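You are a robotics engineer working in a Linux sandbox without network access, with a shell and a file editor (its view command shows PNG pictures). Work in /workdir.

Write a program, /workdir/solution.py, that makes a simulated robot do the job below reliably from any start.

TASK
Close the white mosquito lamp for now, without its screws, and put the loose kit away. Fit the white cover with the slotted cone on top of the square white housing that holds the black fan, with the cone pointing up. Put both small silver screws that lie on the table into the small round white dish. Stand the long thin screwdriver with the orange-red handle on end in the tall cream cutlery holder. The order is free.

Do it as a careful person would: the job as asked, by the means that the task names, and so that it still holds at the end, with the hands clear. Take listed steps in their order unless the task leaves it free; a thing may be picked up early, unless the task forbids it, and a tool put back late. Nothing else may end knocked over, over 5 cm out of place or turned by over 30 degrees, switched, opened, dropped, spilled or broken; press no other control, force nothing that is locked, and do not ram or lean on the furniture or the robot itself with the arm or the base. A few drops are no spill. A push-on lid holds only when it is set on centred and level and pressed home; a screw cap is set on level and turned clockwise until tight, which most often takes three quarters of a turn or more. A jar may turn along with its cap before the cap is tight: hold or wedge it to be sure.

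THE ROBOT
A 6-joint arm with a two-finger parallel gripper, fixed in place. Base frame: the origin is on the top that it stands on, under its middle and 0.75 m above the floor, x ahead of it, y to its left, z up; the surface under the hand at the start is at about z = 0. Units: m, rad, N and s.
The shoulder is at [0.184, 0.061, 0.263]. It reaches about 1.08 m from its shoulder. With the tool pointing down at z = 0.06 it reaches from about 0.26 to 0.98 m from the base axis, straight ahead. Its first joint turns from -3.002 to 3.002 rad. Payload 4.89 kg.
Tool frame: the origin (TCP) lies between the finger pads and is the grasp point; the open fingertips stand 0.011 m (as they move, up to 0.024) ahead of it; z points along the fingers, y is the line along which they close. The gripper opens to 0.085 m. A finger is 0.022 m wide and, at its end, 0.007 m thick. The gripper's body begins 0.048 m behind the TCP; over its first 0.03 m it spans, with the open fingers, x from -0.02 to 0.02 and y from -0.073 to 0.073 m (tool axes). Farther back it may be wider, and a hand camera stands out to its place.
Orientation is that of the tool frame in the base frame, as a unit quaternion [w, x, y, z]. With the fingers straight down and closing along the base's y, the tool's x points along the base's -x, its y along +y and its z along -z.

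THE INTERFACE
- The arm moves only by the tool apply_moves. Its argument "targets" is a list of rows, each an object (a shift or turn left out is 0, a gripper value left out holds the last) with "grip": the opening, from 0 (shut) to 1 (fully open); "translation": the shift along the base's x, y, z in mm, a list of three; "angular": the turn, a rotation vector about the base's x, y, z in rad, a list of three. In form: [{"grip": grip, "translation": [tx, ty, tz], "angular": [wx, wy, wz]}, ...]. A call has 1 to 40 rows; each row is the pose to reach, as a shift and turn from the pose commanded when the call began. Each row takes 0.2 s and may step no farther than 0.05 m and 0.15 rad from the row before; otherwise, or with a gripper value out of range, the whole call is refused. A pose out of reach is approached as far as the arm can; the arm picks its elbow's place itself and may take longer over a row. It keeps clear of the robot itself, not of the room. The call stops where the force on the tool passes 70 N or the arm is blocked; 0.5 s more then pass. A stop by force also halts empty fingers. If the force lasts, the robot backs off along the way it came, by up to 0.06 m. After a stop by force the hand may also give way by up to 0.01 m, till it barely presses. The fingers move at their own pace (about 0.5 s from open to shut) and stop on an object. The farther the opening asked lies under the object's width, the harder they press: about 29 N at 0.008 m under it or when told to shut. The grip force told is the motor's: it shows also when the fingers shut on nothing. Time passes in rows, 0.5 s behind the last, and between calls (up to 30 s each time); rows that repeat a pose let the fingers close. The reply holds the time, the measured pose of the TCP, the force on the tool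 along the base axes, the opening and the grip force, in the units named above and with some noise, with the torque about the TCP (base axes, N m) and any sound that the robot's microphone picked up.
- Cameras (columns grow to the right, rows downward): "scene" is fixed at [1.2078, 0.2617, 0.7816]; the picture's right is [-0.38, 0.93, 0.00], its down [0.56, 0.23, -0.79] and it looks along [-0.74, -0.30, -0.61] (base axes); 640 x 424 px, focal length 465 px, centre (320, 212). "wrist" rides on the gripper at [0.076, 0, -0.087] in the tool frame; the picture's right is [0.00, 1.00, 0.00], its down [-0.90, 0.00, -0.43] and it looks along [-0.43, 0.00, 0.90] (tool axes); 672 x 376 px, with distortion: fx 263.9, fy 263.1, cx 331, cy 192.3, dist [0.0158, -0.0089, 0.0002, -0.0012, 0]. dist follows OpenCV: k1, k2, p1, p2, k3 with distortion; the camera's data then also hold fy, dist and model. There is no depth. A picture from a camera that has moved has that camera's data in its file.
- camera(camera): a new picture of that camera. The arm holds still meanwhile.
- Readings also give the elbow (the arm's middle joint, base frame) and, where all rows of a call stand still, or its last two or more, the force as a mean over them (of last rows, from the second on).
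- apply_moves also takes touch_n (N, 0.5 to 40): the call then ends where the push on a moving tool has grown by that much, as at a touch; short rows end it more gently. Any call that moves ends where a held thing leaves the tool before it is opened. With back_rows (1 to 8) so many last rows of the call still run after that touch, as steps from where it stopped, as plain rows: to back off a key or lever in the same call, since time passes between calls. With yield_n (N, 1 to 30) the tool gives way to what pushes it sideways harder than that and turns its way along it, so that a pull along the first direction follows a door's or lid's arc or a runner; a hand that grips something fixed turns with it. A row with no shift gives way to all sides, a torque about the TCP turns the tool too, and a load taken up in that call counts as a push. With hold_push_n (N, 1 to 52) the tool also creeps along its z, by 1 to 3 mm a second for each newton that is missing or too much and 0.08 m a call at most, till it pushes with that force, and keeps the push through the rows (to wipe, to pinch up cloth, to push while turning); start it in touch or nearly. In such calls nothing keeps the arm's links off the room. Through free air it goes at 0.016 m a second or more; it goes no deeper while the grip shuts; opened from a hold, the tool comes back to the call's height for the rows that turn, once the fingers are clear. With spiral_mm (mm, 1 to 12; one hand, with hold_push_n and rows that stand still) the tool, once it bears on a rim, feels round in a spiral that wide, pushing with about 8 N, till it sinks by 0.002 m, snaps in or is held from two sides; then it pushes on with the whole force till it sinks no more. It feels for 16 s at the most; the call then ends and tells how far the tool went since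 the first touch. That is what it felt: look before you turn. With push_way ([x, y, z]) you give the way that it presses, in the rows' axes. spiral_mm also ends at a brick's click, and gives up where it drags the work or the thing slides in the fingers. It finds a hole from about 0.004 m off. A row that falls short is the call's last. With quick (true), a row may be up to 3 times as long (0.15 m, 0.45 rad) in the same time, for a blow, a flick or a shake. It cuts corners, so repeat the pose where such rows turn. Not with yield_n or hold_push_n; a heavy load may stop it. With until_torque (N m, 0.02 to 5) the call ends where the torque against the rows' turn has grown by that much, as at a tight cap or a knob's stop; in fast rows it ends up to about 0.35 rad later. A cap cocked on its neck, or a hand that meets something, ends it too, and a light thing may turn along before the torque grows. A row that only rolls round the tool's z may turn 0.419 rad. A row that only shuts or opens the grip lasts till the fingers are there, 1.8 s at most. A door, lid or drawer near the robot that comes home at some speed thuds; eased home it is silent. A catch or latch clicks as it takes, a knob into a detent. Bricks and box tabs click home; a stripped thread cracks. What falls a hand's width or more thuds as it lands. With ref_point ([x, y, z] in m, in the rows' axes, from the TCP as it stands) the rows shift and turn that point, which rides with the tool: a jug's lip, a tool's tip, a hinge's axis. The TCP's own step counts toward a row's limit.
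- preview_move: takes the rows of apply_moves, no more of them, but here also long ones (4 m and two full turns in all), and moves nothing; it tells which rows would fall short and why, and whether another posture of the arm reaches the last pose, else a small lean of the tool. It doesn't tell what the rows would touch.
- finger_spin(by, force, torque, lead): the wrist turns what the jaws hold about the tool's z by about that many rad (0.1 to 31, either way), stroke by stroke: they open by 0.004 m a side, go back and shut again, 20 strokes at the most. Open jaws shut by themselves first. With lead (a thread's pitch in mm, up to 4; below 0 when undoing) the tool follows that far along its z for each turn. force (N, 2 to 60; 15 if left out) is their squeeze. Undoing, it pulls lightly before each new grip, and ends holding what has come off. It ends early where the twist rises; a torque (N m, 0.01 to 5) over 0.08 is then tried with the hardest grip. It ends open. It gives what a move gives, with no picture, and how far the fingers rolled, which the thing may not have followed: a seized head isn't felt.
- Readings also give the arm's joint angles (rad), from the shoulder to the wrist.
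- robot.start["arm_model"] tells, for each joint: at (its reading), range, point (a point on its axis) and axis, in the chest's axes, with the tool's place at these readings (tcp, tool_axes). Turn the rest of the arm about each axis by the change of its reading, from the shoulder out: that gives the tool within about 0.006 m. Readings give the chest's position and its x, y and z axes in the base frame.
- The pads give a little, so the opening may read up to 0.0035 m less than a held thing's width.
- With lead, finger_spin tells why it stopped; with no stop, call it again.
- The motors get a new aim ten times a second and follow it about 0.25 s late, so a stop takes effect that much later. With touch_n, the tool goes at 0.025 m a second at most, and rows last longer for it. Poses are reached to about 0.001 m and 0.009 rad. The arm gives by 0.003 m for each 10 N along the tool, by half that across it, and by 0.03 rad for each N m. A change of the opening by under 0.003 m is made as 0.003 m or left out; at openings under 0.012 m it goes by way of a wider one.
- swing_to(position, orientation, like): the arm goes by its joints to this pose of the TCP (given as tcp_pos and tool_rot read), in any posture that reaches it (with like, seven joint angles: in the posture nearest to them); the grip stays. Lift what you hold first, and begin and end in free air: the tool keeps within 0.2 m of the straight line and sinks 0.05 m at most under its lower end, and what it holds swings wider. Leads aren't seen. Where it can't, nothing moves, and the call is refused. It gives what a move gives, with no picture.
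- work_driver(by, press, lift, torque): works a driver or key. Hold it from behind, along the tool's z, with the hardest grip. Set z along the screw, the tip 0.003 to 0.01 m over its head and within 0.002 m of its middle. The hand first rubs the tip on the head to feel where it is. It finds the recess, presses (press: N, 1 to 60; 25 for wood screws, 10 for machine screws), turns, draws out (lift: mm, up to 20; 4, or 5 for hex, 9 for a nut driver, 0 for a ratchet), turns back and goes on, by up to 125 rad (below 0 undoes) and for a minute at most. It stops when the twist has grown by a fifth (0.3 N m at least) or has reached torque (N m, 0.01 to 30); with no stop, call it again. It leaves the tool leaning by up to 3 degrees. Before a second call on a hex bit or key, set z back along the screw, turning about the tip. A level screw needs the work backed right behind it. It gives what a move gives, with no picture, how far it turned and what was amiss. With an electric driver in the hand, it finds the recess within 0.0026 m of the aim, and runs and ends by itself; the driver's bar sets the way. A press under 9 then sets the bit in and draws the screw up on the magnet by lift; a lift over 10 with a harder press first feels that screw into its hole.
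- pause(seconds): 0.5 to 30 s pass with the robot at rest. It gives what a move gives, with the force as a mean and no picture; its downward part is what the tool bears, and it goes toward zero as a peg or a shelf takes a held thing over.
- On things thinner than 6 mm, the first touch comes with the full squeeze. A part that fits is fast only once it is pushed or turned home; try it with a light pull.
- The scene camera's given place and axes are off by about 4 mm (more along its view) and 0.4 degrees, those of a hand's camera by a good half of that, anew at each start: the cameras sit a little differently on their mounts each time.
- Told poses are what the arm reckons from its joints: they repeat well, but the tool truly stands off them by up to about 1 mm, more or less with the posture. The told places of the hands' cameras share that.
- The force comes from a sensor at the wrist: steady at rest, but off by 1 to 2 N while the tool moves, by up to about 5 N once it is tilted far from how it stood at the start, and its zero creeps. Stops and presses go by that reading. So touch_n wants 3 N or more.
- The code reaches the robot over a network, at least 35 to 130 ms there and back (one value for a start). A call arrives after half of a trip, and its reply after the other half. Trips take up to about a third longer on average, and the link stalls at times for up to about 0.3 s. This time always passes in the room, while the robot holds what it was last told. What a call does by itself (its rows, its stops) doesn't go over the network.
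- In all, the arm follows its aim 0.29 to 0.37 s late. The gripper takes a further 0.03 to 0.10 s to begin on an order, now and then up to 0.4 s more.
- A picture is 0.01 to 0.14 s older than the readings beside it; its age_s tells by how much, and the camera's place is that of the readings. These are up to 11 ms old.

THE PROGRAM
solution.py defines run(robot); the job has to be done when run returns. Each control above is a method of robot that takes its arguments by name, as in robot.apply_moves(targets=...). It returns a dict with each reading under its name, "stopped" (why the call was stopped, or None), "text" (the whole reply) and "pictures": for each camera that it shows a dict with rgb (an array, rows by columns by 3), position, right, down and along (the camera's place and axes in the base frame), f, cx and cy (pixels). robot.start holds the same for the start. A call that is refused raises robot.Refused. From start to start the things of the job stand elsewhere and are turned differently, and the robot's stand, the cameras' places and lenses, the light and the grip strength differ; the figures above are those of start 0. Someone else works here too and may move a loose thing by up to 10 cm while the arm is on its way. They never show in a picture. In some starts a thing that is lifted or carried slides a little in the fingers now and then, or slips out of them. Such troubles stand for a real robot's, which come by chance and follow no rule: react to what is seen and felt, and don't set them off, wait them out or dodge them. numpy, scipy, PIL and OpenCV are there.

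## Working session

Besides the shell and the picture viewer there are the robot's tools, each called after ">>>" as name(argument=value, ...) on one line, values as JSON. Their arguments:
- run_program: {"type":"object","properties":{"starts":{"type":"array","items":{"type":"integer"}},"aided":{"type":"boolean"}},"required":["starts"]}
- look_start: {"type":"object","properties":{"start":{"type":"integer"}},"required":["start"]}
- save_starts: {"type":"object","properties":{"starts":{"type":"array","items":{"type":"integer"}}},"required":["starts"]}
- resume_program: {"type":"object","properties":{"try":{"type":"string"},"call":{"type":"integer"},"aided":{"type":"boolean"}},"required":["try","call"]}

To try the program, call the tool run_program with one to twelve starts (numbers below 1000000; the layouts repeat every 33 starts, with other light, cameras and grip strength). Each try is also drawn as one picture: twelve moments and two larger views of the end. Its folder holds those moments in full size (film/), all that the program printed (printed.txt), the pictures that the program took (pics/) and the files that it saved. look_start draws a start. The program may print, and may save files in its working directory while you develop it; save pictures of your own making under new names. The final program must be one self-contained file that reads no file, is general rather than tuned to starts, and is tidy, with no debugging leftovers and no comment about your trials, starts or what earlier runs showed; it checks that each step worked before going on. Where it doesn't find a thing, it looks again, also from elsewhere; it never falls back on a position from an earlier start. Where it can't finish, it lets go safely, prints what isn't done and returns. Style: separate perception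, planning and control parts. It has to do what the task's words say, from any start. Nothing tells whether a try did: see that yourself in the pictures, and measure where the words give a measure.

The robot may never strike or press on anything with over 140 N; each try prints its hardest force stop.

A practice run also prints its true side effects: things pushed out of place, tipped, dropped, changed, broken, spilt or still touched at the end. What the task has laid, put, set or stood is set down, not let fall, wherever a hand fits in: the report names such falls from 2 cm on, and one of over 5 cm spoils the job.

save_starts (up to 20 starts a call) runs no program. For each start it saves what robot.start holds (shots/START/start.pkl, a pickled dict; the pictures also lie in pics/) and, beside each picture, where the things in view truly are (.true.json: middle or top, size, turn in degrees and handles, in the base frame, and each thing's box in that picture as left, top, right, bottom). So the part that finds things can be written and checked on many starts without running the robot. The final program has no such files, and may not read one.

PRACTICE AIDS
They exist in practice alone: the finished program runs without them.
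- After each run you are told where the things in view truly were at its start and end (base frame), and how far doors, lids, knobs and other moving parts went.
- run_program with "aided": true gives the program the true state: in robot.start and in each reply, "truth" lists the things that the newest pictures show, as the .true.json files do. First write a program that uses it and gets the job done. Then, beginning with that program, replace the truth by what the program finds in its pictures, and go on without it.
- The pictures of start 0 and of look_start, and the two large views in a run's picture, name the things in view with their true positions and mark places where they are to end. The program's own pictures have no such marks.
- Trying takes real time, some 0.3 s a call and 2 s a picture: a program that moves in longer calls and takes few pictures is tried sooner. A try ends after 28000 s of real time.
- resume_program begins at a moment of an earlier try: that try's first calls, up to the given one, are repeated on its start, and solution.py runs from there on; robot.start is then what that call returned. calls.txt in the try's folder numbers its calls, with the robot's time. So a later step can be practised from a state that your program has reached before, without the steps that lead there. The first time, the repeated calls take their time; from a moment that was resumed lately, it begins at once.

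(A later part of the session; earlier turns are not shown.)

>>> run_program(starts=[43,44,45,46,47,48,49,51,52,53,55,58])

```text
start 43: the program ran to its end; ended at 282 s after 150 calls; force stops 0; side effects: none; picture: runs/027_start43/film.png
truly, at the start (base frame, m): slotted cone cover middle [0.63, -0.36, 0.027], turned 90.0 degrees; mosquito lamp housing middle [0.612, -0.218, 0.04], turned 87.0 degrees; small dish middle [0.64, 0.3, 0.011], turned 90.0 degrees; red screwdriver middle [0.641, 0.146, 0.006], turned 94.0 degrees; cutlery holder middle [0.543, 0.05, 0.11], turned 81.0 degrees; cook button middle [0.402, -0.364, 0.186], slid to -0.0 (shut 0.0, open 0.002); warm button middle [0.382, -0.386, 0.186], slid to -0.0 (shut 0.0, open 0.002); rice cooker lid middle [0.3, -0.279, 0.173], turned to 0.1 degrees (shut 0.0, open 88.0); stop button middle [0.242, -0.398, 0.186], slid to -0.0 (shut 0.0, open 0.002); lid release button middle [0.319, -0.437, 0.139], slid to -0.0 (shut 0.0, open 0.004); rice cooker handle middle [0.284, -0.155, 0.13], turned to -0.0 degrees (shut 0.0, open 98.0); fan lead middle [0.573, -0.19, 0.078]
truly, at the end (base frame, m): slotted cone cover middle [0.611, -0.218, 0.101], turned 88.0 degrees; mosquito lamp housing middle [0.611, -0.218, 0.04], turned 88.0 degrees; small dish middle [0.64, 0.3, 0.011], turned 90.0 degrees; red screwdriver middle [0.565, 0.046, 0.113], turned 81.0 degrees; cutlery holder middle [0.543, 0.05, 0.11], turned 81.0 degrees; fan rotor middle [0.611, -0.217, 0.066], turned to 5.6 degrees (shut 0.0, open 360.0); lamp fan middle [0.611, -0.217, 0.065], turned 84.0 degrees; cook button middle [0.402, -0.364, 0.186], slid to -0.0 (shut 0.0, open 0.002); warm button middle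 [0.382, -0.386, 0.186], slid to -0.0 (shut 0.0, open 0.002); black screwdriver middle [0.625, -0.046, 0.011], turned -64.0 degrees; rice cooker lid middle [0.3, -0.279, 0.173], turned to 0.1 degrees (shut 0.0, open 88.0); rice cooker handle middle [0.284, -0.155, 0.13], turned to -0.0 degrees (shut 0.0, open 98.0); lid release button middle [0.319, -0.437, 0.139], slid to -0.0 (shut 0.0, open 0.004); rice cooker middle [0.3, -0.275, 0.079], turned 97.0 degrees; clear drip tray middle [0.543, 0.049, 0.013], turned 81.0 degrees; stop button middle [0.242, -0.398, 0.186], slid to -0.0 (shut 0.0, open 0.002)
truly, parts that move: cook button slides from 0 (shut) to 2 (open) mm: -0 at the start, -0 to -0 on the way, -0 at the end; warm button slides from 0 (shut) to 2 (open) mm: -0 at the start, -0 to -0 on the way, -0 at the end; rice cooker lid turns from 0 (shut) to 88 (open) degrees: 0.1 at the start, 0.1 to 0.1 on the way, 0.1 at the end; stop button slides from 0 (shut) to 2 (open) mm: -0 at the start, -0 to -0 on the way, -0 at the end; lid release button slides from 0 (shut) to 4 (open) mm: -0 at the start, -0 to -0 on the way, -0 at the end; rice cooker handle turns from 0 (shut) to 98 (open) degrees: -0 at the start, -0 to -0 on the way, -0 at the end; fan rotor turns from 0 (shut) to 360 (open) degrees: 5 at the start, 5 to 5.6 on the way, 5.6 at the end; hot air brush switch slides from 0 (shut) to 14 (open) mm: -0 at the start, -0 to -0 on the way, -0 at the end
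Done: stand the screwdriver in the cutlery holder
Done: put both screws into the dish
Done: fit the cover on the housing

start 44: the program ran to its end; ended at 278 s after 151 calls; force stops 0; side effects: none; picture: runs/027_start44/film.png
truly, at the start (base frame, m): slotted cone cover middle [0.63, -0.36, 0.027], turned 90.0 degrees; mosquito lamp housing middle [0.612, -0.218, 0.04], turned 87.0 degrees; small dish middle [0.64, 0.3, 0.011], turned 90.0 degrees; red screwdriver middle [0.641, 0.146, 0.006], turned 94.0 degrees; cutlery holder middle [0.543, 0.05, 0.11], turned 81.0 degrees; fan lead middle [0.573, -0.19, 0.078]; cook button middle [0.402, -0.364, 0.186], slid to -0.0 (shut 0.0, open 0.002); fan rotor middle [0.611, -0.218, 0.066], turned to 5.0 degrees (shut 0.0, open 360.0); lamp fan middle [0.611, -0.218, 0.065], turned 84.0 degrees; rice cooker lid middle [0.3, -0.279, 0.173], turned to 0.1 degrees (shut 0.0, open 88.0); rice cooker handle middle [0.284, -0.155, 0.13], turned to -0.0 degrees (shut 0.0, open 98.0); black screwdriver middle [0.625, -0.046, 0.011], turned -64.0 degrees; clear drip tray middle [0.543, 0.049, 0.013], turned 81.0 degrees; rice cooker middle [0.3, -0.275, 0.079], turned 97.0 degrees
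truly, at the end (base frame, m): slotted cone cover middle [0.611, -0.218, 0.101], turned 87.0 degrees; mosquito lamp housing middle [0.611, -0.218, 0.04], turned 87.0 degrees; small dish middle [0.64, 0.3, 0.011], turned 90.0 degrees; red screwdriver middle [0.565, 0.046, 0.113], turned 81.0 degrees; cutlery holder middle [0.543, 0.05, 0.11], turned 81.0 degrees; fan rotor middle [0.611, -0.217, 0.066], turned to 5.5 degrees (shut 0.0, open 360.0); lamp fan middle [0.611, -0.217, 0.065], turned 84.0 degrees; cook button middle [0.402, -0.364, 0.186], slid to -0.0 (shut 0.0, open 0.002); black screwdriver middle [0.625, -0.046, 0.011], turned -64.0 degrees; rice cooker lid middle [0.3, -0.279, 0.173], turned to 0.1 degrees (shut 0.0, open 88.0); rice cooker handle middle [0.284, -0.155, 0.13], turned to -0.0 degrees (shut 0.0, open 98.0); clear drip tray middle [0.543, 0.049, 0.013], turned 81.0 degrees; rice cooker middle [0.3, -0.275, 0.079], turned 97.0 degrees
truly, parts that move: cook button slides from 0 (shut) to 2 (open) mm: -0 at the start, -0 to -0 on the way, -0 at the end; fan rotor turns from 0 (shut) to 360 (open) degrees: 5 at the start, 5 to 5.5 on the way, 5.5 at the end; rice cooker lid turns from 0 (shut) to 88 (open) degrees: 0.1 at the start, 0.1 to 0.1 on the way, 0.1 at the end; rice cooker handle turns from 0 (shut) to 98 (open) degrees: -0 at the start, -0 to -0 on the way, -0 at the end; warm button slides from 0 (shut) to 2 (open) mm: -0 at the start, -0 to -0 on the way, -0 at the end; stop button slides from 0 (shut) to 2 (open) mm: -0 at the start, -0 to -0 on the way, -0 at the end; hot air brush switch slides from 0 (shut) to 14 (open) mm: -0 at the start, -0 to -0 on the way, -0 at the end; power strip switch turns from -12 (shut) to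 12 (open) degrees: 12 at the start, 12 to 12 on the way, 12 at the end
Done: stand the screwdriver in the cutlery holder
Done: put both screws into the dish
Done: fit the cover on the housing

start 45: the program ran to its end; ended at 285 s after 151 calls; force stops 0; side effects: none; picture: runs/027_start45/film.png
truly, at the start (base frame, m): slotted cone cover middle [0.63, -0.36, 0.027], turned 90.0 degrees; mosquito lamp housing middle [0.612, -0.219, 0.04], turned 87.0 degrees; small dish middle [0.64, 0.3, 0.011], turned 90.0 degrees; red screwdriver middle [0.641, 0.146, 0.006], turned 94.0 degrees; cutlery holder middle [0.543, 0.05, 0.11], turned 81.0 degrees; cook button middle [0.402, -0.364, 0.186], slid to -0.0 (shut 0.0, open 0.002); warm button middle [0.382, -0.386, 0.186], slid to -0.0 (shut 0.0, open 0.002); rice cooker lid middle [0.3, -0.279, 0.173], turned to 0.1 degrees (shut 0.0, open 88.0); rice cooker handle middle [0.284, -0.155, 0.13], turned to -0.0 degrees (shut 0.0, open 98.0); fan lead middle [0.573, -0.19, 0.078]
truly, at the end (base frame, m): slotted cone cover middle [0.612, -0.218, 0.101], turned 87.0 degrees; mosquito lamp housing middle [0.612, -0.218, 0.04], turned 87.0 degrees; small dish middle [0.64, 0.3, 0.011], turned 90.0 degrees; red screwdriver middle [0.565, 0.046, 0.113], turned 81.0 degrees; cutlery holder middle [0.543, 0.05, 0.11], turned 81.0 degrees; fan rotor middle [0.611, -0.218, 0.066], turned to 5.2 degrees (shut 0.0, open 360.0); lamp fan middle [0.611, -0.218, 0.065], turned 84.0 degrees; cook button middle [0.402, -0.364, 0.186], slid to -0.0 (shut 0.0, open 0.002); black screwdriver middle [0.625, -0.047, 0.011], turned -64.0 degrees; rice cooker lid middle [0.3, -0.279, 0.173], turned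 to 0.1 degrees (shut 0.0, open 88.0); rice cooker handle middle [0.284, -0.155, 0.13], turned to -0.0 degrees (shut 0.0, open 98.0); clear drip tray middle [0.543, 0.049, 0.013], turned 81.0 degrees; rice cooker middle [0.299, -0.276, 0.079], turned 97.0 degrees; green marker middle [0.433, 0.04, 0.008], turned -39.0 degrees
truly, parts that move: cook button slides from 0 (shut) to 2 (open) mm: -0 at the start, -0 to -0 on the way, -0 at the end; warm button slides from 0 (shut) to 2 (open) mm: -0 at the start, -0 to -0 on the way, -0 at the end; rice cooker lid turns from 0 (shut) to 88 (open) degrees: 0.1 at the start, 0.1 to 0.1 on the way, 0.1 at the end; rice cooker handle turns from 0 (shut) to 98 (open) degrees: -0 at the start, -0 to -0 on the way, -0 at the end; fan rotor turns from 0 (shut) to 360 (open) degrees: 5 at the start, 5 to 5.2 on the way, 5.2 at the end; stop button slides from 0 (shut) to 2 (open) mm: -0 at the start, -0 to -0 on the way, -0 at the end; hot air brush switch slides from 0 (shut) to 14 (open) mm: -0 at the start, -0 to -0 on the way, -0 at the end; power strip switch turns from -12 (shut) to 12 (open) degrees: 12 at the start, 12 to 12 on the way, 12 at the end
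Done: stand the screwdriver in the cutlery holder
Done: put both screws into the dish
Done: fit the cover on the housing

start 46: the program ran to its end; ended at 272 s after 150 calls; force stops 0; side effects: none; picture: runs/027_start46/film.png
truly, at the start (base frame, m): slotted cone cover middle [0.696, -0.361, 0.027], turned 80.0 degrees; mosquito lamp housing middle [0.612, -0.219, 0.04], turned 87.0 degrees; small dish middle [0.64, 0.3, 0.011], turned 90.0 degrees; red screwdriver middle [0.641, 0.146, 0.006], turned 94.0 degrees; cutlery holder middle [0.543, 0.05, 0.11], turned 81.0 degrees; hot air brush switch middle [0.45, 0.133, 0.048], slid to -0.0 (shut 0.0, open 0.014)
truly, at the end (base frame, m): slotted cone cover middle [0.611, -0.217, 0.101], turned 87.0 degrees; mosquito lamp housing middle [0.611, -0.217, 0.04], turned 87.0 degrees; long screw middle [0.632, 0.306, 0.006], turned 149.0 degrees; small dish middle [0.64, 0.3, 0.011], turned 90.0 degrees; long screw middle [0.651, 0.298, 0.006], turned 149.0 degrees; red screwdriver middle [0.565, 0.045, 0.113], turned 81.0 degrees; cutlery holder middle [0.543, 0.05, 0.11], turned 81.0 degrees; fan rotor middle [0.61, -0.216, 0.066], turned to 5.4 degrees (shut 0.0, open 360.0); lamp fan middle [0.61, -0.216, 0.065], turned 84.0 degrees; cook button middle [0.402, -0.364, 0.186], slid to -0.0 (shut 0.0, open 0.002); warm button middle [0.382, -0.386, 0.186], slid to -0.0 (shut 0.0, open 0.002); black screwdriver middle [0.625, -0.047, 0.011], turned -64.0 degrees; rice cooker lid middle [0.3, -0.279, 0.173], turned to 0.1 degrees (shut 0.0, open 88.0); rice cooker handle middle [0.284, -0.155, 0.13], turned to -0.0 degrees (shut 0.0, open 98.0); clear drip tray middle [0.543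, 0.049, 0.013], turned 81.0 degrees; rice cooker middle [0.299, -0.276, 0.079], turned 97.0 degrees
truly, parts that move: hot air brush switch slides from 0 (shut) to 14 (open) mm: -0 at the start, -0 to -0 on the way, -0 at the end; cook button slides from 0 (shut) to 2 (open) mm: -0 at the start, -0 to -0 on the way, -0 at the end; warm button slides from 0 (shut) to 2 (open) mm: -0 at the start, -0 to -0 on the way, -0 at the end; rice cooker lid turns from 0 (shut) to 88 (open) degrees: 0.1 at the start, 0.1 to 0.1 on the way, 0.1 at the end; stop button slides from 0 (shut) to 2 (open) mm: -0 at the start, -0 to -0 on the way, -0 at the end; rice cooker handle turns from 0 (shut) to 98 (open) degrees: -0 at the start, -0 to -0 on the way, -0 at the end; fan rotor turns from 0 (shut) to 360 (open) degrees: 5 at the start, 5 to 5.4 on the way, 5.4 at the end; power strip switch turns from -12 (shut) to 12 (open) degrees: 12 at the start, 12 to 12 on the way, 12 at the end
Done: stand the screwdriver in the cutlery holder
Done: put both screws into the dish
Done: fit the cover on the housing

start 47: the program ran to its end; ended at 343 s after 195 calls; force stops 0; side effects: none; picture: runs/027_start47/film.png
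truly, at the start (base frame, m): slotted cone cover middle [0.65, -0.39, 0.027], turned -100.0 degrees; mosquito lamp housing middle [0.612, -0.219, 0.04], turned 87.0 degrees; small dish middle [0.64, 0.3, 0.011], turned 90.0 degrees; red screwdriver middle [0.641, 0.146, 0.006], turned 94.0 degrees; cutlery holder middle [0.543, 0.05, 0.11], turned 81.0 degrees
truly, at the end (base frame, m): slotted cone cover middle [0.611, -0.218, 0.101], turned -93.0 degrees; mosquito lamp housing middle [0.611, -0.218, 0.04], turned 87.0 degrees; long screw middle [0.629, 0.307, 0.006], turned 156.0 degrees; small dish middle [0.64, 0.3, 0.011], turned 90.0 degrees; long screw middle [0.65, 0.299, 0.006], turned 149.0 degrees; red screwdriver middle [0.565, 0.045, 0.113], turned 81.0 degrees; cutlery holder middle [0.543, 0.05, 0.11], turned 81.0 degrees; fan rotor middle [0.611, -0.218, 0.066], turned to 5.6 degrees (shut 0.0, open 360.0); lamp fan middle [0.611, -0.218, 0.065], turned 84.0 degrees; cook button middle [0.402, -0.364, 0.186], slid to -0.0 (shut 0.0, open 0.002); black screwdriver middle [0.625, -0.047, 0.011], turned -64.0 degrees; rice cooker lid middle [0.3, -0.279, 0.173], turned to 0.1 degrees (shut 0.0, open 88.0); rice cooker handle middle [0.284, -0.155, 0.13], turned to -0.0 degrees (shut 0.0, open 98.0); clear drip tray middle [0.543, 0.049, 0.013], turned 81.0 degrees; rice cooker middle [0.299, -0.276, 0.079], turned 97.0 degrees; green marker middle [0.433, 0.04, 0.008], turned -39.0 degrees
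truly, parts that move: cook button slides from 0 (shut) to 2 (open) mm: -0 at the start, -0 to -0 on the way, -0 at the end; rice cooker lid turns from 0 (shut) to 88 (open) degrees: 0.1 at the start, 0.1 to 0.1 on the way, 0.1 at the end; stop button slides from 0 (shut) to 2 (open) mm: -0 at the start, -0 to -0 on the way, -0 at the end; rice cooker handle turns from 0 (shut) to 98 (open) degrees: -0 at the start, -0 to -0 on the way, -0 at the end; fan rotor turns from 0 (shut) to 360 (open) degrees: 5 at the start, 5 to 5.6 on the way, 5.6 at the end; warm button slides from 0 (shut) to 2 (open) mm: -0 at the start, -0 to -0 on the way, -0 at the end; hot air brush switch slides from 0 (shut) to 14 (open) mm: -0 at the start, -0 to -0 on the way, -0 at the end; power strip switch turns from -12 (shut) to 12 (open) degrees: 12 at the start, 12 to 12 on the way, 12 at the end
Done: stand the screwdriver in the cutlery holder
Done: put both screws into the dish
  it slipped out of the fingers
Done: fit the cover on the housing

start 48: the program ran to its end; ended at 294 s after 158 calls; force stops 0; side effects: none; picture: runs/027_start48/film.png
truly, at the start (base frame, m): slotted cone cover middle [0.684, -0.446, 0.027], turned -102.0 degrees; mosquito lamp housing middle [0.612, -0.169, 0.04], turned 87.0 degrees; small dish middle [0.69, 0.335, 0.011], turned 1.0 degrees; red screwdriver middle [0.641, 0.196, 0.006], turned 94.0 degrees; cutlery holder middle [0.543, 0.1, 0.11], turned 81.0 degrees; hot air brush switch middle [0.45, 0.183, 0.048], slid to -0.0 (shut 0.0, open 0.014); hot air brush middle [0.443, 0.169, 0.024], turned 92.0 degrees; marker cap middle [0.463, 0.126, 0.008], turned -39.0 degrees; vented catch box middle [0.35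, 0.32, 0.031], turned 98.0 degrees; green marker middle [0.433, 0.09, 0.008], turned -39.0 degrees; clear drip tray middle [0.543, 0.099, 0.013], turned 81.0 degrees
truly, at the end (base frame, m): slotted cone cover middle [0.611, -0.169, 0.101], turned -93.0 degrees; mosquito lamp housing middle [0.611, -0.169, 0.04], turned 87.0 degrees; long screw middle [0.698, 0.329, 0.006], turned 126.0 degrees; small dish middle [0.69, 0.335, 0.011], turned 1.0 degrees; long screw middle [0.681, 0.342, 0.006], turned 142.0 degrees; red screwdriver middle [0.565, 0.096, 0.113], turned 81.0 degrees; cutlery holder middle [0.543, 0.1, 0.11], turned 81.0 degrees; fan rotor middle [0.611, -0.169, 0.066], turned to 5.5 degrees (shut 0.0, open 360.0); lamp fan middle [0.611, -0.169, 0.065], turned 84.0 degrees; cook button middle [0.402, -0.314, 0.186], slid to -0.0 (shut 0.0, open 0.002); black screwdriver middle [0.625, 0.003, 0.011], turned -64.0 degrees; warm button middle [0.382, -0.336, 0.186], slid to -0.0 (shut 0.0, open 0.002); rice cooker lid middle [0.3, -0.229, 0.173], turned to 0.1 degrees (shut 0.0, open 88.0); rice cooker handle middle [0.284, -0.105, 0.13], turned to -0.0 degrees (shut 0.0, open 98.0); clear drip tray middle [0.543, 0.099, 0.013], turned 81.0 degrees; rice cooker middle [0.299, -0.226, 0.079], turned 97.0 degrees
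truly, parts that move: hot air brush switch slides from 0 (shut) to 14 (open) mm: -0 at the start, -0 to -0 on the way, -0 at the end; cook button slides from 0 (shut) to 2 (open) mm: -0 at the start, -0 to -0 on the way, -0 at the end; warm button slides from 0 (shut) to 2 (open) mm: -0 at the start, -0 to -0 on the way, -0 at the end; rice cooker lid turns from 0 (shut) to 88 (open) degrees: 0.1 at the start, 0.1 to 0.1 on the way, 0.1 at the end; stop button slides from 0 (shut) to 2 (open) mm: -0 at the start, -0 to -0 on the way, -0 at the end; rice cooker handle turns from 0 (shut) to 98 (open) degrees: -0 at the start, -0 to -0 on the way, -0 at the end; fan rotor turns from 0 (shut) to 360 (open) degrees: 5 at the start, 5 to 5.5 on the way, 5.5 at the end; power strip switch turns from -12 (shut) to 12 (open) degrees: 12 at the start, 12 to 12 on the way, 12 at the end
Done: stand the screwdriver in the cutlery holder
Done: put both screws into the dish
Done: fit the cover on the housing

start 49: the program ran to its end; ended at 294 s after 161 calls; force stops 0; side effects: none; picture: runs/027_start49/film.png
truly, at the start (base frame, m): slotted cone cover middle [0.699, -0.432, 0.027], turned -20.0 degrees; mosquito lamp housing middle [0.612, -0.168, 0.04], turned 87.0 degrees; small dish middle [0.69, 0.33, 0.011], turned 8.0 degrees; red screwdriver middle [0.641, 0.196, 0.006], turned 94.0 degrees; cutlery holder middle [0.543, 0.1, 0.11], turned 81.0 degrees; cook button middle [0.402, -0.314, 0.186], slid to -0.0 (shut 0.0, open 0.002); warm button middle [0.382, -0.336, 0.186], slid to -0.0 (shut 0.0, open 0.002); rice cooker lid middle [0.3, -0.229, 0.173], turned to 0.1 degrees (shut 0.0, open 88.0); fan lead middle [0.573, -0.14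, 0.078]; fan rotor middle [0.611, -0.168, 0.066], turned to 5.0 degrees (shut 0.0, open 360.0); lamp fan middle [0.611, -0.168, 0.065], turned 84.0 degrees
truly, at the end (base frame, m): slotted cone cover middle [0.611, -0.168, 0.101], turned -93.0 degrees; mosquito lamp housing middle [0.611, -0.168, 0.04], turned 87.0 degrees; long screw middle [0.682, 0.336, 0.006], turned 149.0 degrees; small dish middle [0.69, 0.33, 0.011], turned 8.0 degrees; long screw middle [0.701, 0.328, 0.006], turned 149.0 degrees; red screwdriver middle [0.568, 0.096, 0.114], turned 81.0 degrees; cutlery holder middle [0.543, 0.1, 0.11], turned 81.0 degrees; fan rotor middle [0.611, -0.167, 0.066], turned to 7.4 degrees (shut 0.0, open 360.0); lamp fan middle [0.611, -0.167, 0.065], turned 84.0 degrees; cook button middle [0.402, -0.314, 0.186], slid to -0.0 (shut 0.0, open 0.002); black screwdriver middle [0.625, 0.004, 0.011], turned -64.0 degrees; warm button middle [0.382, -0.336, 0.186], slid to -0.0 (shut 0.0, open 0.002); rice cooker lid middle [0.3, -0.229, 0.173], turned to 0.1 degrees (shut 0.0, open 88.0); rice cooker handle middle [0.284, -0.105, 0.13], turned to -0.0 degrees (shut 0.0, open 98.0); clear drip tray middle [0.543, 0.099, 0.013], turned 81.0 degrees; rice cooker middle [0.3, -0.225, 0.079], turned 97.0 degrees
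truly, parts that move: cook button slides from 0 (shut) to 2 (open) mm: -0 at the start, -0 to -0 on the way, -0 at the end; warm button slides from 0 (shut) to 2 (open) mm: -0 at the start, -0 to -0 on the way, -0 at the end; rice cooker lid turns from 0 (shut) to 88 (open) degrees: 0.1 at the start, 0.1 to 0.1 on the way, 0.1 at the end; fan rotor turns from 0 (shut) to 360 (open) degrees: 5 at the start, 5 to 7.4 on the way, 7.4 at the end; stop button slides from 0 (shut) to 2 (open) mm: -0 at the start, -0 to -0 on the way, -0 at the end; rice cooker handle turns from 0 (shut) to 98 (open) degrees: -0 at the start, -0 to -0 on the way, -0 at the end; hot air brush switch slides from 0 (shut) to 14 (open) mm: -0 at the start, -0 to -0 on the way, -0 at the end; power strip switch turns from -12 (shut) to 12 (open) degrees: 12 at the start, 12 to 12 on the way, 12 at the end
Done: stand the screwdriver in the cutlery holder
Done: put both screws into the dish
Done: fit the cover on the housing

start 51: the program ran to its end; ended at 300 s after 156 calls; force stops 0; side effects: none; picture: runs/027_start51/film.png
truly, at the start (base frame, m): slotted cone cover middle [0.624, -0.442, 0.027], turned -85.0 degrees; mosquito lamp housing middle [0.612, -0.218, 0.04], turned 87.0 degrees; small dish middle [0.674, 0.263, 0.011], turned 77.0 degrees; red screwdriver middle [0.641, 0.146, 0.006], turned 94.0 degrees; cutlery holder middle [0.543, 0.05, 0.11], turned 81.0 degrees; rice cooker lid middle [0.3, -0.279, 0.173], turned to 0.1 degrees (shut 0.0, open 88.0); cook button middle [0.402, -0.364, 0.186], slid to -0.0 (shut 0.0, open 0.002); rice cooker handle middle [0.284, -0.155, 0.13], turned to -0.0 degrees (shut 0.0, open 98.0); warm button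 middle [0.382, -0.386, 0.186], slid to -0.0 (shut 0.0, open 0.002); stop button middle [0.242, -0.398, 0.186], slid to -0.0 (shut 0.0, open 0.002); fan lead middle [0.573, -0.19, 0.078]; rice cooker middle [0.3, -0.275, 0.079], turned 97.0 degrees
truly, at the end (base frame, m): slotted cone cover middle [0.612, -0.217, 0.101], turned -93.0 degrees; mosquito lamp housing middle [0.612, -0.217, 0.04], turned 87.0 degrees; long screw middle [0.685, 0.265, 0.006], turned 171.0 degrees; small dish middle [0.674, 0.263, 0.011], turned 77.0 degrees; long screw middle [0.664, 0.261, 0.006], turned -167.0 degrees; red screwdriver middle [0.566, 0.045, 0.113], turned 81.0 degrees; cutlery holder middle [0.543, 0.05, 0.11], turned 81.0 degrees; fan rotor middle [0.611, -0.217, 0.066], turned to 6.6 degrees (shut 0.0, open 360.0); lamp fan middle [0.611, -0.217, 0.065], turned 84.0 degrees; warm button middle [0.382, -0.386, 0.186], slid to -0.0 (shut 0.0, open 0.002); black screwdriver middle [0.625, -0.046, 0.011], turned -64.0 degrees; rice cooker lid middle [0.3, -0.279, 0.173], turned to 0.1 degrees (shut 0.0, open 88.0); rice cooker handle middle [0.284, -0.155, 0.13], turned to -0.0 degrees (shut 0.0, open 98.0); clear drip tray middle [0.543, 0.049, 0.013], turned 81.0 degrees; rice cooker middle [0.3, -0.275, 0.079], turned 97.0 degrees; green marker middle [0.433, 0.04, 0.008], turned -39.0 degrees
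truly, parts that move: rice cooker lid turns from 0 (shut) to 88 (open) degrees: 0.1 at the start, 0.1 to 0.1 on the way, 0.1 at the end; cook button slides from 0 (shut) to 2 (open) mm: -0 at the start, -0 to -0 on the way, -0 at the end; rice cooker handle turns from 0 (shut) to 98 (open) degrees: -0 at the start, -0 to -0 on the way, -0 at the end; warm button slides from 0 (shut) to 2 (open) mm: -0 at the start, -0 to -0 on the way, -0 at the end; stop button slides from 0 (shut) to 2 (open) mm: -0 at the start, -0 to -0 on the way, -0 at the end; fan rotor turns from 0 (shut) to 360 (open) degrees: 5 at the start, 5 to 6.6 on the way, 6.6 at the end; hot air brush switch slides from 0 (shut) to 14 (open) mm: -0 at the start, -0 to -0 on the way, -0 at the end; power strip switch turns from -12 (shut) to 12 (open) degrees: 12 at the start, 12 to 12 on the way, 12 at the end
Done: stand the screwdriver in the cutlery holder
Done: put both screws into the dish
Done: fit the cover on the housing

start 52: the program ran to its end; ended at 319 s after 167 calls; force stops 0; side effects: none; picture: runs/027_start52/film.png
truly, at the start (base frame, m): slotted cone cover middle [0.647, -0.423, 0.027], turned 170.0 degrees; mosquito lamp housing middle [0.612, -0.219, 0.04], turned 87.0 degrees; small dish middle [0.697, 0.272, 0.011], turned 41.0 degrees; red screwdriver middle [0.641, 0.146, 0.006], turned 94.0 degrees; cutlery holder middle [0.543, 0.05, 0.11], turned 81.0 degrees; warm button middle [0.382, -0.386, 0.186], slid to -0.0 (shut 0.0, open 0.002); cook button middle [0.402, -0.364, 0.186], slid to -0.0 (shut 0.0, open 0.002); stop button middle [0.242, -0.398, 0.186], slid to -0.0 (shut 0.0, open 0.002); rice cooker lid middle [0.3, -0.279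, 0.173], turned to 0.1 degrees (shut 0.0, open 88.0); rice cooker middle [0.299, -0.276, 0.079], turned 97.0 degrees; rice cooker handle middle [0.284, -0.155, 0.13], turned to -0.0 degrees (shut 0.0, open 98.0)
truly, at the end (base frame, m): slotted cone cover middle [0.611, -0.218, 0.101], turned 87.0 degrees; mosquito lamp housing middle [0.611, -0.218, 0.04], turned 87.0 degrees; small dish middle [0.697, 0.272, 0.011], turned 41.0 degrees; red screwdriver middle [0.565, 0.044, 0.113], turned 81.0 degrees; cutlery holder middle [0.543, 0.05, 0.11], turned 81.0 degrees; fan rotor middle [0.611, -0.218, 0.066], turned to 6.7 degrees (shut 0.0, open 360.0); lamp fan middle [0.611, -0.218, 0.065], turned 84.0 degrees; cook button middle [0.402, -0.364, 0.186], slid to -0.0 (shut 0.0, open 0.002); warm button middle [0.382, -0.386, 0.186], slid to -0.0 (shut 0.0, open 0.002); rice cooker lid middle [0.3, -0.279, 0.173], turned to 0.1 degrees (shut 0.0, open 88.0); black screwdriver middle [0.625, -0.047, 0.011], turned -64.0 degrees; rice cooker handle middle [0.284, -0.155, 0.13], turned to -0.0 degrees (shut 0.0, open 98.0); rice cooker middle [0.299, -0.276, 0.079], turned 97.0 degrees; stop button middle [0.242, -0.398, 0.186], slid to -0.0 (shut 0.0, open 0.002); clear drip tray middle [0.543, 0.049, 0.013], turned 81.0 degrees; green marker middle [0.433, 0.04, 0.008], turned -39.0 degrees
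truly, parts that move: warm button slides from 0 (shut) to 2 (open) mm: -0 at the start, -0 to -0 on the way, -0 at the end; cook button slides from 0 (shut) to 2 (open) mm: -0 at the start, -0 to -0 on the way, -0 at the end; stop button slides from 0 (shut) to 2 (open) mm: -0 at the start, -0 to -0 on the way, -0 at the end; rice cooker lid turns from 0 (shut) to 88 (open) degrees: 0.1 at the start, 0.1 to 0.1 on the way, 0.1 at the end; rice cooker handle turns from 0 (shut) to 98 (open) degrees: -0 at the start, -0 to -0 on the way, -0 at the end; fan rotor turns from 0 (shut) to 360 (open) degrees: 5 at the start, 5 to 6.7 on the way, 6.7 at the end; hot air brush switch slides from 0 (shut) to 14 (open) mm: -0 at the start, -0 to -0 on the way, -0 at the end; power strip switch turns from -12 (shut) to 12 (open) degrees: 12 at the start, 12 to 12 on the way, 12 at the end
Done: stand the screwdriver in the cutlery holder
Done: put both screws into the dish
Done: fit the cover on the housing

start 53: the program ran to its end; ended at 292 s after 154 calls; force stops 0; side effects: none; picture: runs/027_start53/film.png
truly, at the start (base frame, m): slotted cone cover middle [0.628, -0.431, 0.027], turned 70.0 degrees; mosquito lamp housing middle [0.612, -0.218, 0.04], turned 87.0 degrees; long screw middle [0.58, -0.108, 0.002], turned 90.0 degrees; small dish middle [0.707, 0.262, 0.011], turned -102.0 degrees; red screwdriver middle [0.641, 0.146, 0.006], turned 94.0 degrees; cutlery holder middle [0.543, 0.05, 0.11], turned 81.0 degrees; fan lead middle [0.573, -0.19, 0.078]; hot air brush switch middle [0.45, 0.133, 0.048], slid to -0.0 (shut 0.0, open 0.014); clear drip tray middle [0.543, 0.049, 0.013], turned 81.0 degrees; black screwdriver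 middle [0.625, -0.046, 0.011], turned -64.0 degrees
truly, at the end (base frame, m): slotted cone cover middle [0.611, -0.218, 0.101], turned 87.0 degrees; mosquito lamp housing middle [0.611, -0.218, 0.04], turned 87.0 degrees; long screw middle [0.715, 0.257, 0.006], turned 127.0 degrees; small dish middle [0.707, 0.262, 0.011], turned -102.0 degrees; long screw middle [0.699, 0.27, 0.006], turned 146.0 degrees; red screwdriver middle [0.565, 0.045, 0.113], turned 81.0 degrees; cutlery holder middle [0.543, 0.05, 0.11], turned 81.0 degrees; fan rotor middle [0.611, -0.218, 0.066], turned to 5.8 degrees (shut 0.0, open 360.0); lamp fan middle [0.611, -0.218, 0.065], turned 84.0 degrees; cook button middle [0.402, -0.364, 0.186], slid to -0.0 (shut 0.0, open 0.002); black screwdriver middle [0.625, -0.046, 0.011], turned -64.0 degrees; rice cooker lid middle [0.3, -0.279, 0.173], turned to 0.1 degrees (shut 0.0, open 88.0); rice cooker handle middle [0.284, -0.155, 0.13], turned to -0.0 degrees (shut 0.0, open 98.0); clear drip tray middle [0.543, 0.049, 0.013], turned 81.0 degrees; rice cooker middle [0.3, -0.275, 0.079], turned 97.0 degrees; marker cap middle [0.463, 0.076, 0.008], turned -39.0 degrees
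truly, parts that move: hot air brush switch slides from 0 (shut) to 14 (open) mm: -0 at the start, -0 to -0 on the way, -0 at the end; cook button slides from 0 (shut) to 2 (open) mm: -0 at the start, -0 to -0 on the way, -0 at the end; rice cooker lid turns from 0 (shut) to 88 (open) degrees: 0.1 at the start, 0.1 to 0.1 on the way, 0.1 at the end; stop button slides from 0 (shut) to 2 (open) mm: -0 at the start, -0 to -0 on the way, -0 at the end; rice cooker handle turns from 0 (shut) to 98 (open) degrees: -0 at the start, -0 to -0 on the way, -0 at the end; fan rotor turns from 0 (shut) to 360 (open) degrees: 5 at the start, 5 to 5.8 on the way, 5.8 at the end; warm button slides from 0 (shut) to 2 (open) mm: -0 at the start, -0 to -0 on the way, -0 at the end; power strip switch turns from -12 (shut) to 12 (open) degrees: 12 at the start, 12 to 12 on the way, 12 at the end
Done: stand the screwdriver in the cutlery holder
Done: put both screws into the dish
Done: fit the cover on the housing

start 55: the program ran to its end; ended at 318 s after 157 calls; force stops 0; side effects: none; picture: runs/027_start55/film.png
truly, at the start (base frame, m): slotted cone cover middle [0.509, -0.505, 0.027], turned -4.0 degrees; mosquito lamp housing middle [0.612, -0.219, 0.04], turned 87.0 degrees; small dish middle [0.64, 0.3, 0.011], turned 90.0 degrees; red screwdriver middle [0.641, 0.146, 0.006], turned 94.0 degrees; cutlery holder middle [0.543, 0.05, 0.11], turned 81.0 degrees; cook button middle [0.402, -0.364, 0.186], slid to -0.0 (shut 0.0, open 0.002); warm button middle [0.382, -0.386, 0.186], slid to -0.0 (shut 0.0, open 0.002); rice cooker lid middle [0.3, -0.279, 0.173], turned to 0.1 degrees (shut 0.0, open 88.0); stop button middle [0.242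, -0.398, 0.186], slid to -0.0 (shut 0.0, open 0.002); rice cooker handle middle [0.284, -0.155, 0.13], turned to -0.0 degrees (shut 0.0, open 98.0); lid release button middle [0.319, -0.437, 0.139], slid to -0.0 (shut 0.0, open 0.004); fan lead middle [0.573, -0.19, 0.078]
truly, at the end (base frame, m): slotted cone cover middle [0.611, -0.218, 0.101], turned -93.0 degrees; mosquito lamp housing middle [0.611, -0.218, 0.04], turned 87.0 degrees; small dish middle [0.64, 0.3, 0.011], turned 90.0 degrees; red screwdriver middle [0.568, 0.044, 0.114], turned 81.0 degrees; cutlery holder middle [0.543, 0.05, 0.11], turned 81.0 degrees; fan rotor middle [0.611, -0.218, 0.066], turned to 5.7 degrees (shut 0.0, open 360.0); lamp fan middle [0.611, -0.218, 0.065], turned 84.0 degrees; cook button middle [0.402, -0.364, 0.186], slid to -0.0 (shut 0.0, open 0.002); warm button middle [0.382, -0.386, 0.186], slid to -0.0 (shut 0.0, open 0.002); black screwdriver middle [0.625, -0.047, 0.011], turned -64.0 degrees; rice cooker lid middle [0.3, -0.279, 0.173], turned to 0.1 degrees (shut 0.0, open 88.0); rice cooker handle middle [0.284, -0.155, 0.13], turned to -0.0 degrees (shut 0.0, open 98.0); rice cooker middle [0.299, -0.276, 0.079], turned 97.0 degrees; clear drip tray middle [0.543, 0.049, 0.013], turned 81.0 degrees; lid release button middle [0.319, -0.437, 0.139], slid to -0.0 (shut 0.0, open 0.004); green marker middle [0.433, 0.04, 0.008], turned -39.0 degrees
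truly, parts that move: cook button slides from 0 (shut) to 2 (open) mm: -0 at the start, -0 to -0 on the way, -0 at the end; warm button slides from 0 (shut) to 2 (open) mm: -0 at the start, -0 to -0 on the way, -0 at the end; rice cooker lid turns from 0 (shut) to 88 (open) degrees: 0.1 at the start, 0.1 to 0.1 on the way, 0.1 at the end; stop button slides from 0 (shut) to 2 (open) mm: -0 at the start, -0 to -0 on the way, -0 at the end; rice cooker handle turns from 0 (shut) to 98 (open) degrees: -0 at the start, -0 to -0 on the way, -0 at the end; lid release button slides from 0 (shut) to 4 (open) mm: -0 at the start, -0 to -0 on the way, -0 at the end; fan rotor turns from 0 (shut) to 360 (open) degrees: 5 at the start, 5 to 5.7 on the way, 5.7 at the end; hot air brush switch slides from 0 (shut) to 14 (open) mm: -0 at the start, -0 to -0 on the way, -0 at the end
Done: stand the screwdriver in the cutlery holder
Done: put both screws into the dish
Done: fit the cover on the housing

start 58: the program ran to its end; ended at 291 s after 152 calls; force stops 0; side effects: none; picture: runs/027_start58/film.png
truly, at the start (base frame, m): slotted cone cover middle [0.571, -0.491, 0.027], turned -89.0 degrees; mosquito lamp housing middle [0.612, -0.219, 0.04], turned 87.0 degrees; small dish middle [0.692, 0.279, 0.011], turned -106.0 degrees; red screwdriver middle [0.641, 0.146, 0.006], turned 94.0 degrees; cutlery holder middle [0.543, 0.05, 0.11], turned 81.0 degrees; insulating tape middle [0.515, 0.385, 0.01], turned 90.0 degrees; hot air brush switch middle [0.45, 0.133, 0.048], slid to -0.0 (shut 0.0, open 0.014); vented catch box middle [0.35, 0.27, 0.031], turned 98.0 degrees
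truly, at the end (base frame, m): slotted cone cover middle [0.612, -0.218, 0.101], turned -93.0 degrees; mosquito lamp housing middle [0.612, -0.218, 0.04], turned 87.0 degrees; long screw middle [0.682, 0.277, 0.006], turned -167.0 degrees; small dish middle [0.692, 0.279, 0.011], turned -106.0 degrees; long screw middle [0.7, 0.286, 0.006], turned -167.0 degrees; red screwdriver middle [0.565, 0.045, 0.113], turned 81.0 degrees; cutlery holder middle [0.543, 0.05, 0.11], turned 81.0 degrees; fan rotor middle [0.611, -0.217, 0.066], turned to 7.1 degrees (shut 0.0, open 360.0); lamp fan middle [0.611, -0.217, 0.065], turned 84.0 degrees; cook button middle [0.402, -0.364, 0.186], slid to -0.0 (shut 0.0, open 0.002); black screwdriver middle [0.625, -0.047, 0.011], turned -64.0 degrees; warm button middle [0.382, -0.386, 0.186], slid to -0.0 (shut 0.0, open 0.002); rice cooker lid middle [0.3, -0.279, 0.173], turned to 0.1 degrees (shut 0.0, open 88.0); rice cooker handle middle [0.284, -0.155, 0.13], turned to -0.0 degrees (shut 0.0, open 98.0); clear drip tray middle [0.543, 0.049, 0.013], turned 81.0 degrees; rice cooker middle [0.299, -0.276, 0.079], turned 97.0 degrees
truly, parts that move: hot air brush switch slides from 0 (shut) to 14 (open) mm: -0 at the start, -0 to -0 on the way, -0 at the end; cook button slides from 0 (shut) to 2 (open) mm: -0 at the start, -0 to -0 on the way, -0 at the end; warm button slides from 0 (shut) to 2 (open) mm: -0 at the start, -0 to -0 on the way, -0 at the end; rice cooker lid turns from 0 (shut) to 88 (open) degrees: 0.1 at the start, 0.1 to 0.1 on the way, 0.1 at the end; stop button slides from 0 (shut) to 2 (open) mm: -0 at the start, -0 to -0 on the way, -0 at the end; rice cooker handle turns from 0 (shut) to 98 (open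) degrees: -0 at the start, -0 to -0 on the way, -0 at the end; fan rotor turns from 0 (shut) to 360 (open) degrees: 5 at the start, 5 to 7.1 on the way, 7.1 at the end; power strip switch turns from -12 (shut) to 12 (open) degrees: 12 at the start, 12 to 12 on the way, 12 at the end
Done: stand the screwdriver in the cutlery holder
Done: put both screws into the dish
Done: fit the cover on the housing
```

```bash
cd /workdir && ls runs/027_start43 runs/027_start43/film | head -50; ls runs/027_start43/pics | tail -50 | tr '\n' ' '; cat dev/shim.py; cat dev/check.py
```

```text
runs/027_start43:
calls.txt
film
film.png
log.pkl
pics
printed.txt
solution.py
start.pkl

runs/027_start43/film:
00_0s.png
01_20s.png
02_38s.png
03_68s.png
04_91s.png
05_114s.png
06_127s.png
07_153s.png
08_183s.png
09_219s.png
10_248s.png
11_282s.png
033_wrist.json 033_wrist.png 037_wrist.json 037_wrist.png 041_wrist.json 041_wrist.png 046_wrist.json 046_wrist.png 051_wrist.json 051_wrist.png 056_wrist.json 056_wrist.png 063_wrist.json 063_wrist.png 074_wrist.json 074_wrist.png 078_wrist.json 078_wrist.png 081_wrist.json 081_wrist.png 093_wrist.json 093_wrist.png 102_wrist.json 102_wrist.png 106_wrist.json 106_wrist.png 117_wrist.json 117_wrist.png 126_wrist.json 126_wrist.png 130_wrist.json 130_wrist.png 134_wrist.json 134_wrist.png 142_wrist.json 142_wrist.png 145_wrist.json 145_wrist.png 149_wrist.json 149_wrist.png 152_wrist.json 152_wrist.png 156_wrist.json 156_wrist.png 162_wrist.json 162_wrist.png 166_wrist.json 166_wrist.png 178_wrist.json 178_wrist.png 

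import pickle as _pk, sys as _sys, time as _time, traceback as _tb
np.set_printoptions(precision=4, suppress=True, linewidth=200)
_real_run = run
class _Log:
    def __init__(s, r):
        s.r, s.start, s.Refused, s.L, s.last = r, r.start, r.Refused, [], r.start
    def __getattr__(s, name):
        def f(**kw):
            o0 = getattr(s.r, name)(**kw)
            o = s.last = {**s.last, 'stopped': None, 'heard': None, **o0} if name == 'camera' else o0
            fr = _sys._getframe(1); st = []
            while fr: st.append(fr.f_code.co_name); fr = fr.f_back
            st = st[:st.index('run')] if 'run' in st else st
            e = dict(call=name, tag='/'.join(st[::-1][1:]), p=o['tcp_pos'], q=o['tool_rot'], w=o['width'], F=o['force'], t=o['time'], stopped=o['stopped'],
                     heard=o.get('heard'), mean=o.get('mean force'), truth=o.get('truth'), text=o['text'], kw={k: v for k, v in kw.items() if k != 'targets'}, n=len(kw.get('targets', [])), cpu=_time.process_time())
            if name == 'camera': e['pic'] = o['pictures'][kw['camera']]
            s.L.append(e)
            return o0
        return f
def run(robot):
    r = _Log(robot); _pk.dump({k: v for k, v in robot.start.items() if k != 'pictures'}, open('start.pkl', 'wb'))
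    try: _real_run(r)
    except Exception: _tb.print_exc(file=_sys.stdout)
    _pk.dump(r.L, open('log.pkl', 'wb'))
"""One line a run: end state from the logged truth, and what was printed."""
import sys; sys.path.insert(0,'/workdir/dev')
from lib import *
for r in sorted(os.listdir('runs')):
    if not any(r.startswith(a) for a in sys.argv[1:]): continue
    L=log(r); last=lambda n:next((truth([e],n) for e in L[::-1] if len(truth([e],n))>=(2 if 'long' in n else 1)),[])
    d=last('small dish'); S=last('long screw')
    s=' '.join('%.0f/%.0f'%(np.linalg.norm(np.subtract(t['centre'],d[0]['centre'])[:2])*1e3,t['centre'][2]*1e3) for t in S) if d else ''
    pr=[l.strip() for l in open('runs/%s/printed.txt'%r) if not l.startswith('Done')]
    print(r,'t%.0f n%d'%(L[-1]['t'],len(L)),'screws',s,'heard',[e['heard'] for e in L if e['heard']],'pics',sum(e['call']=='camera' for e in L),'cpu%.0f'%L[-1]['cpu'],pr)
```

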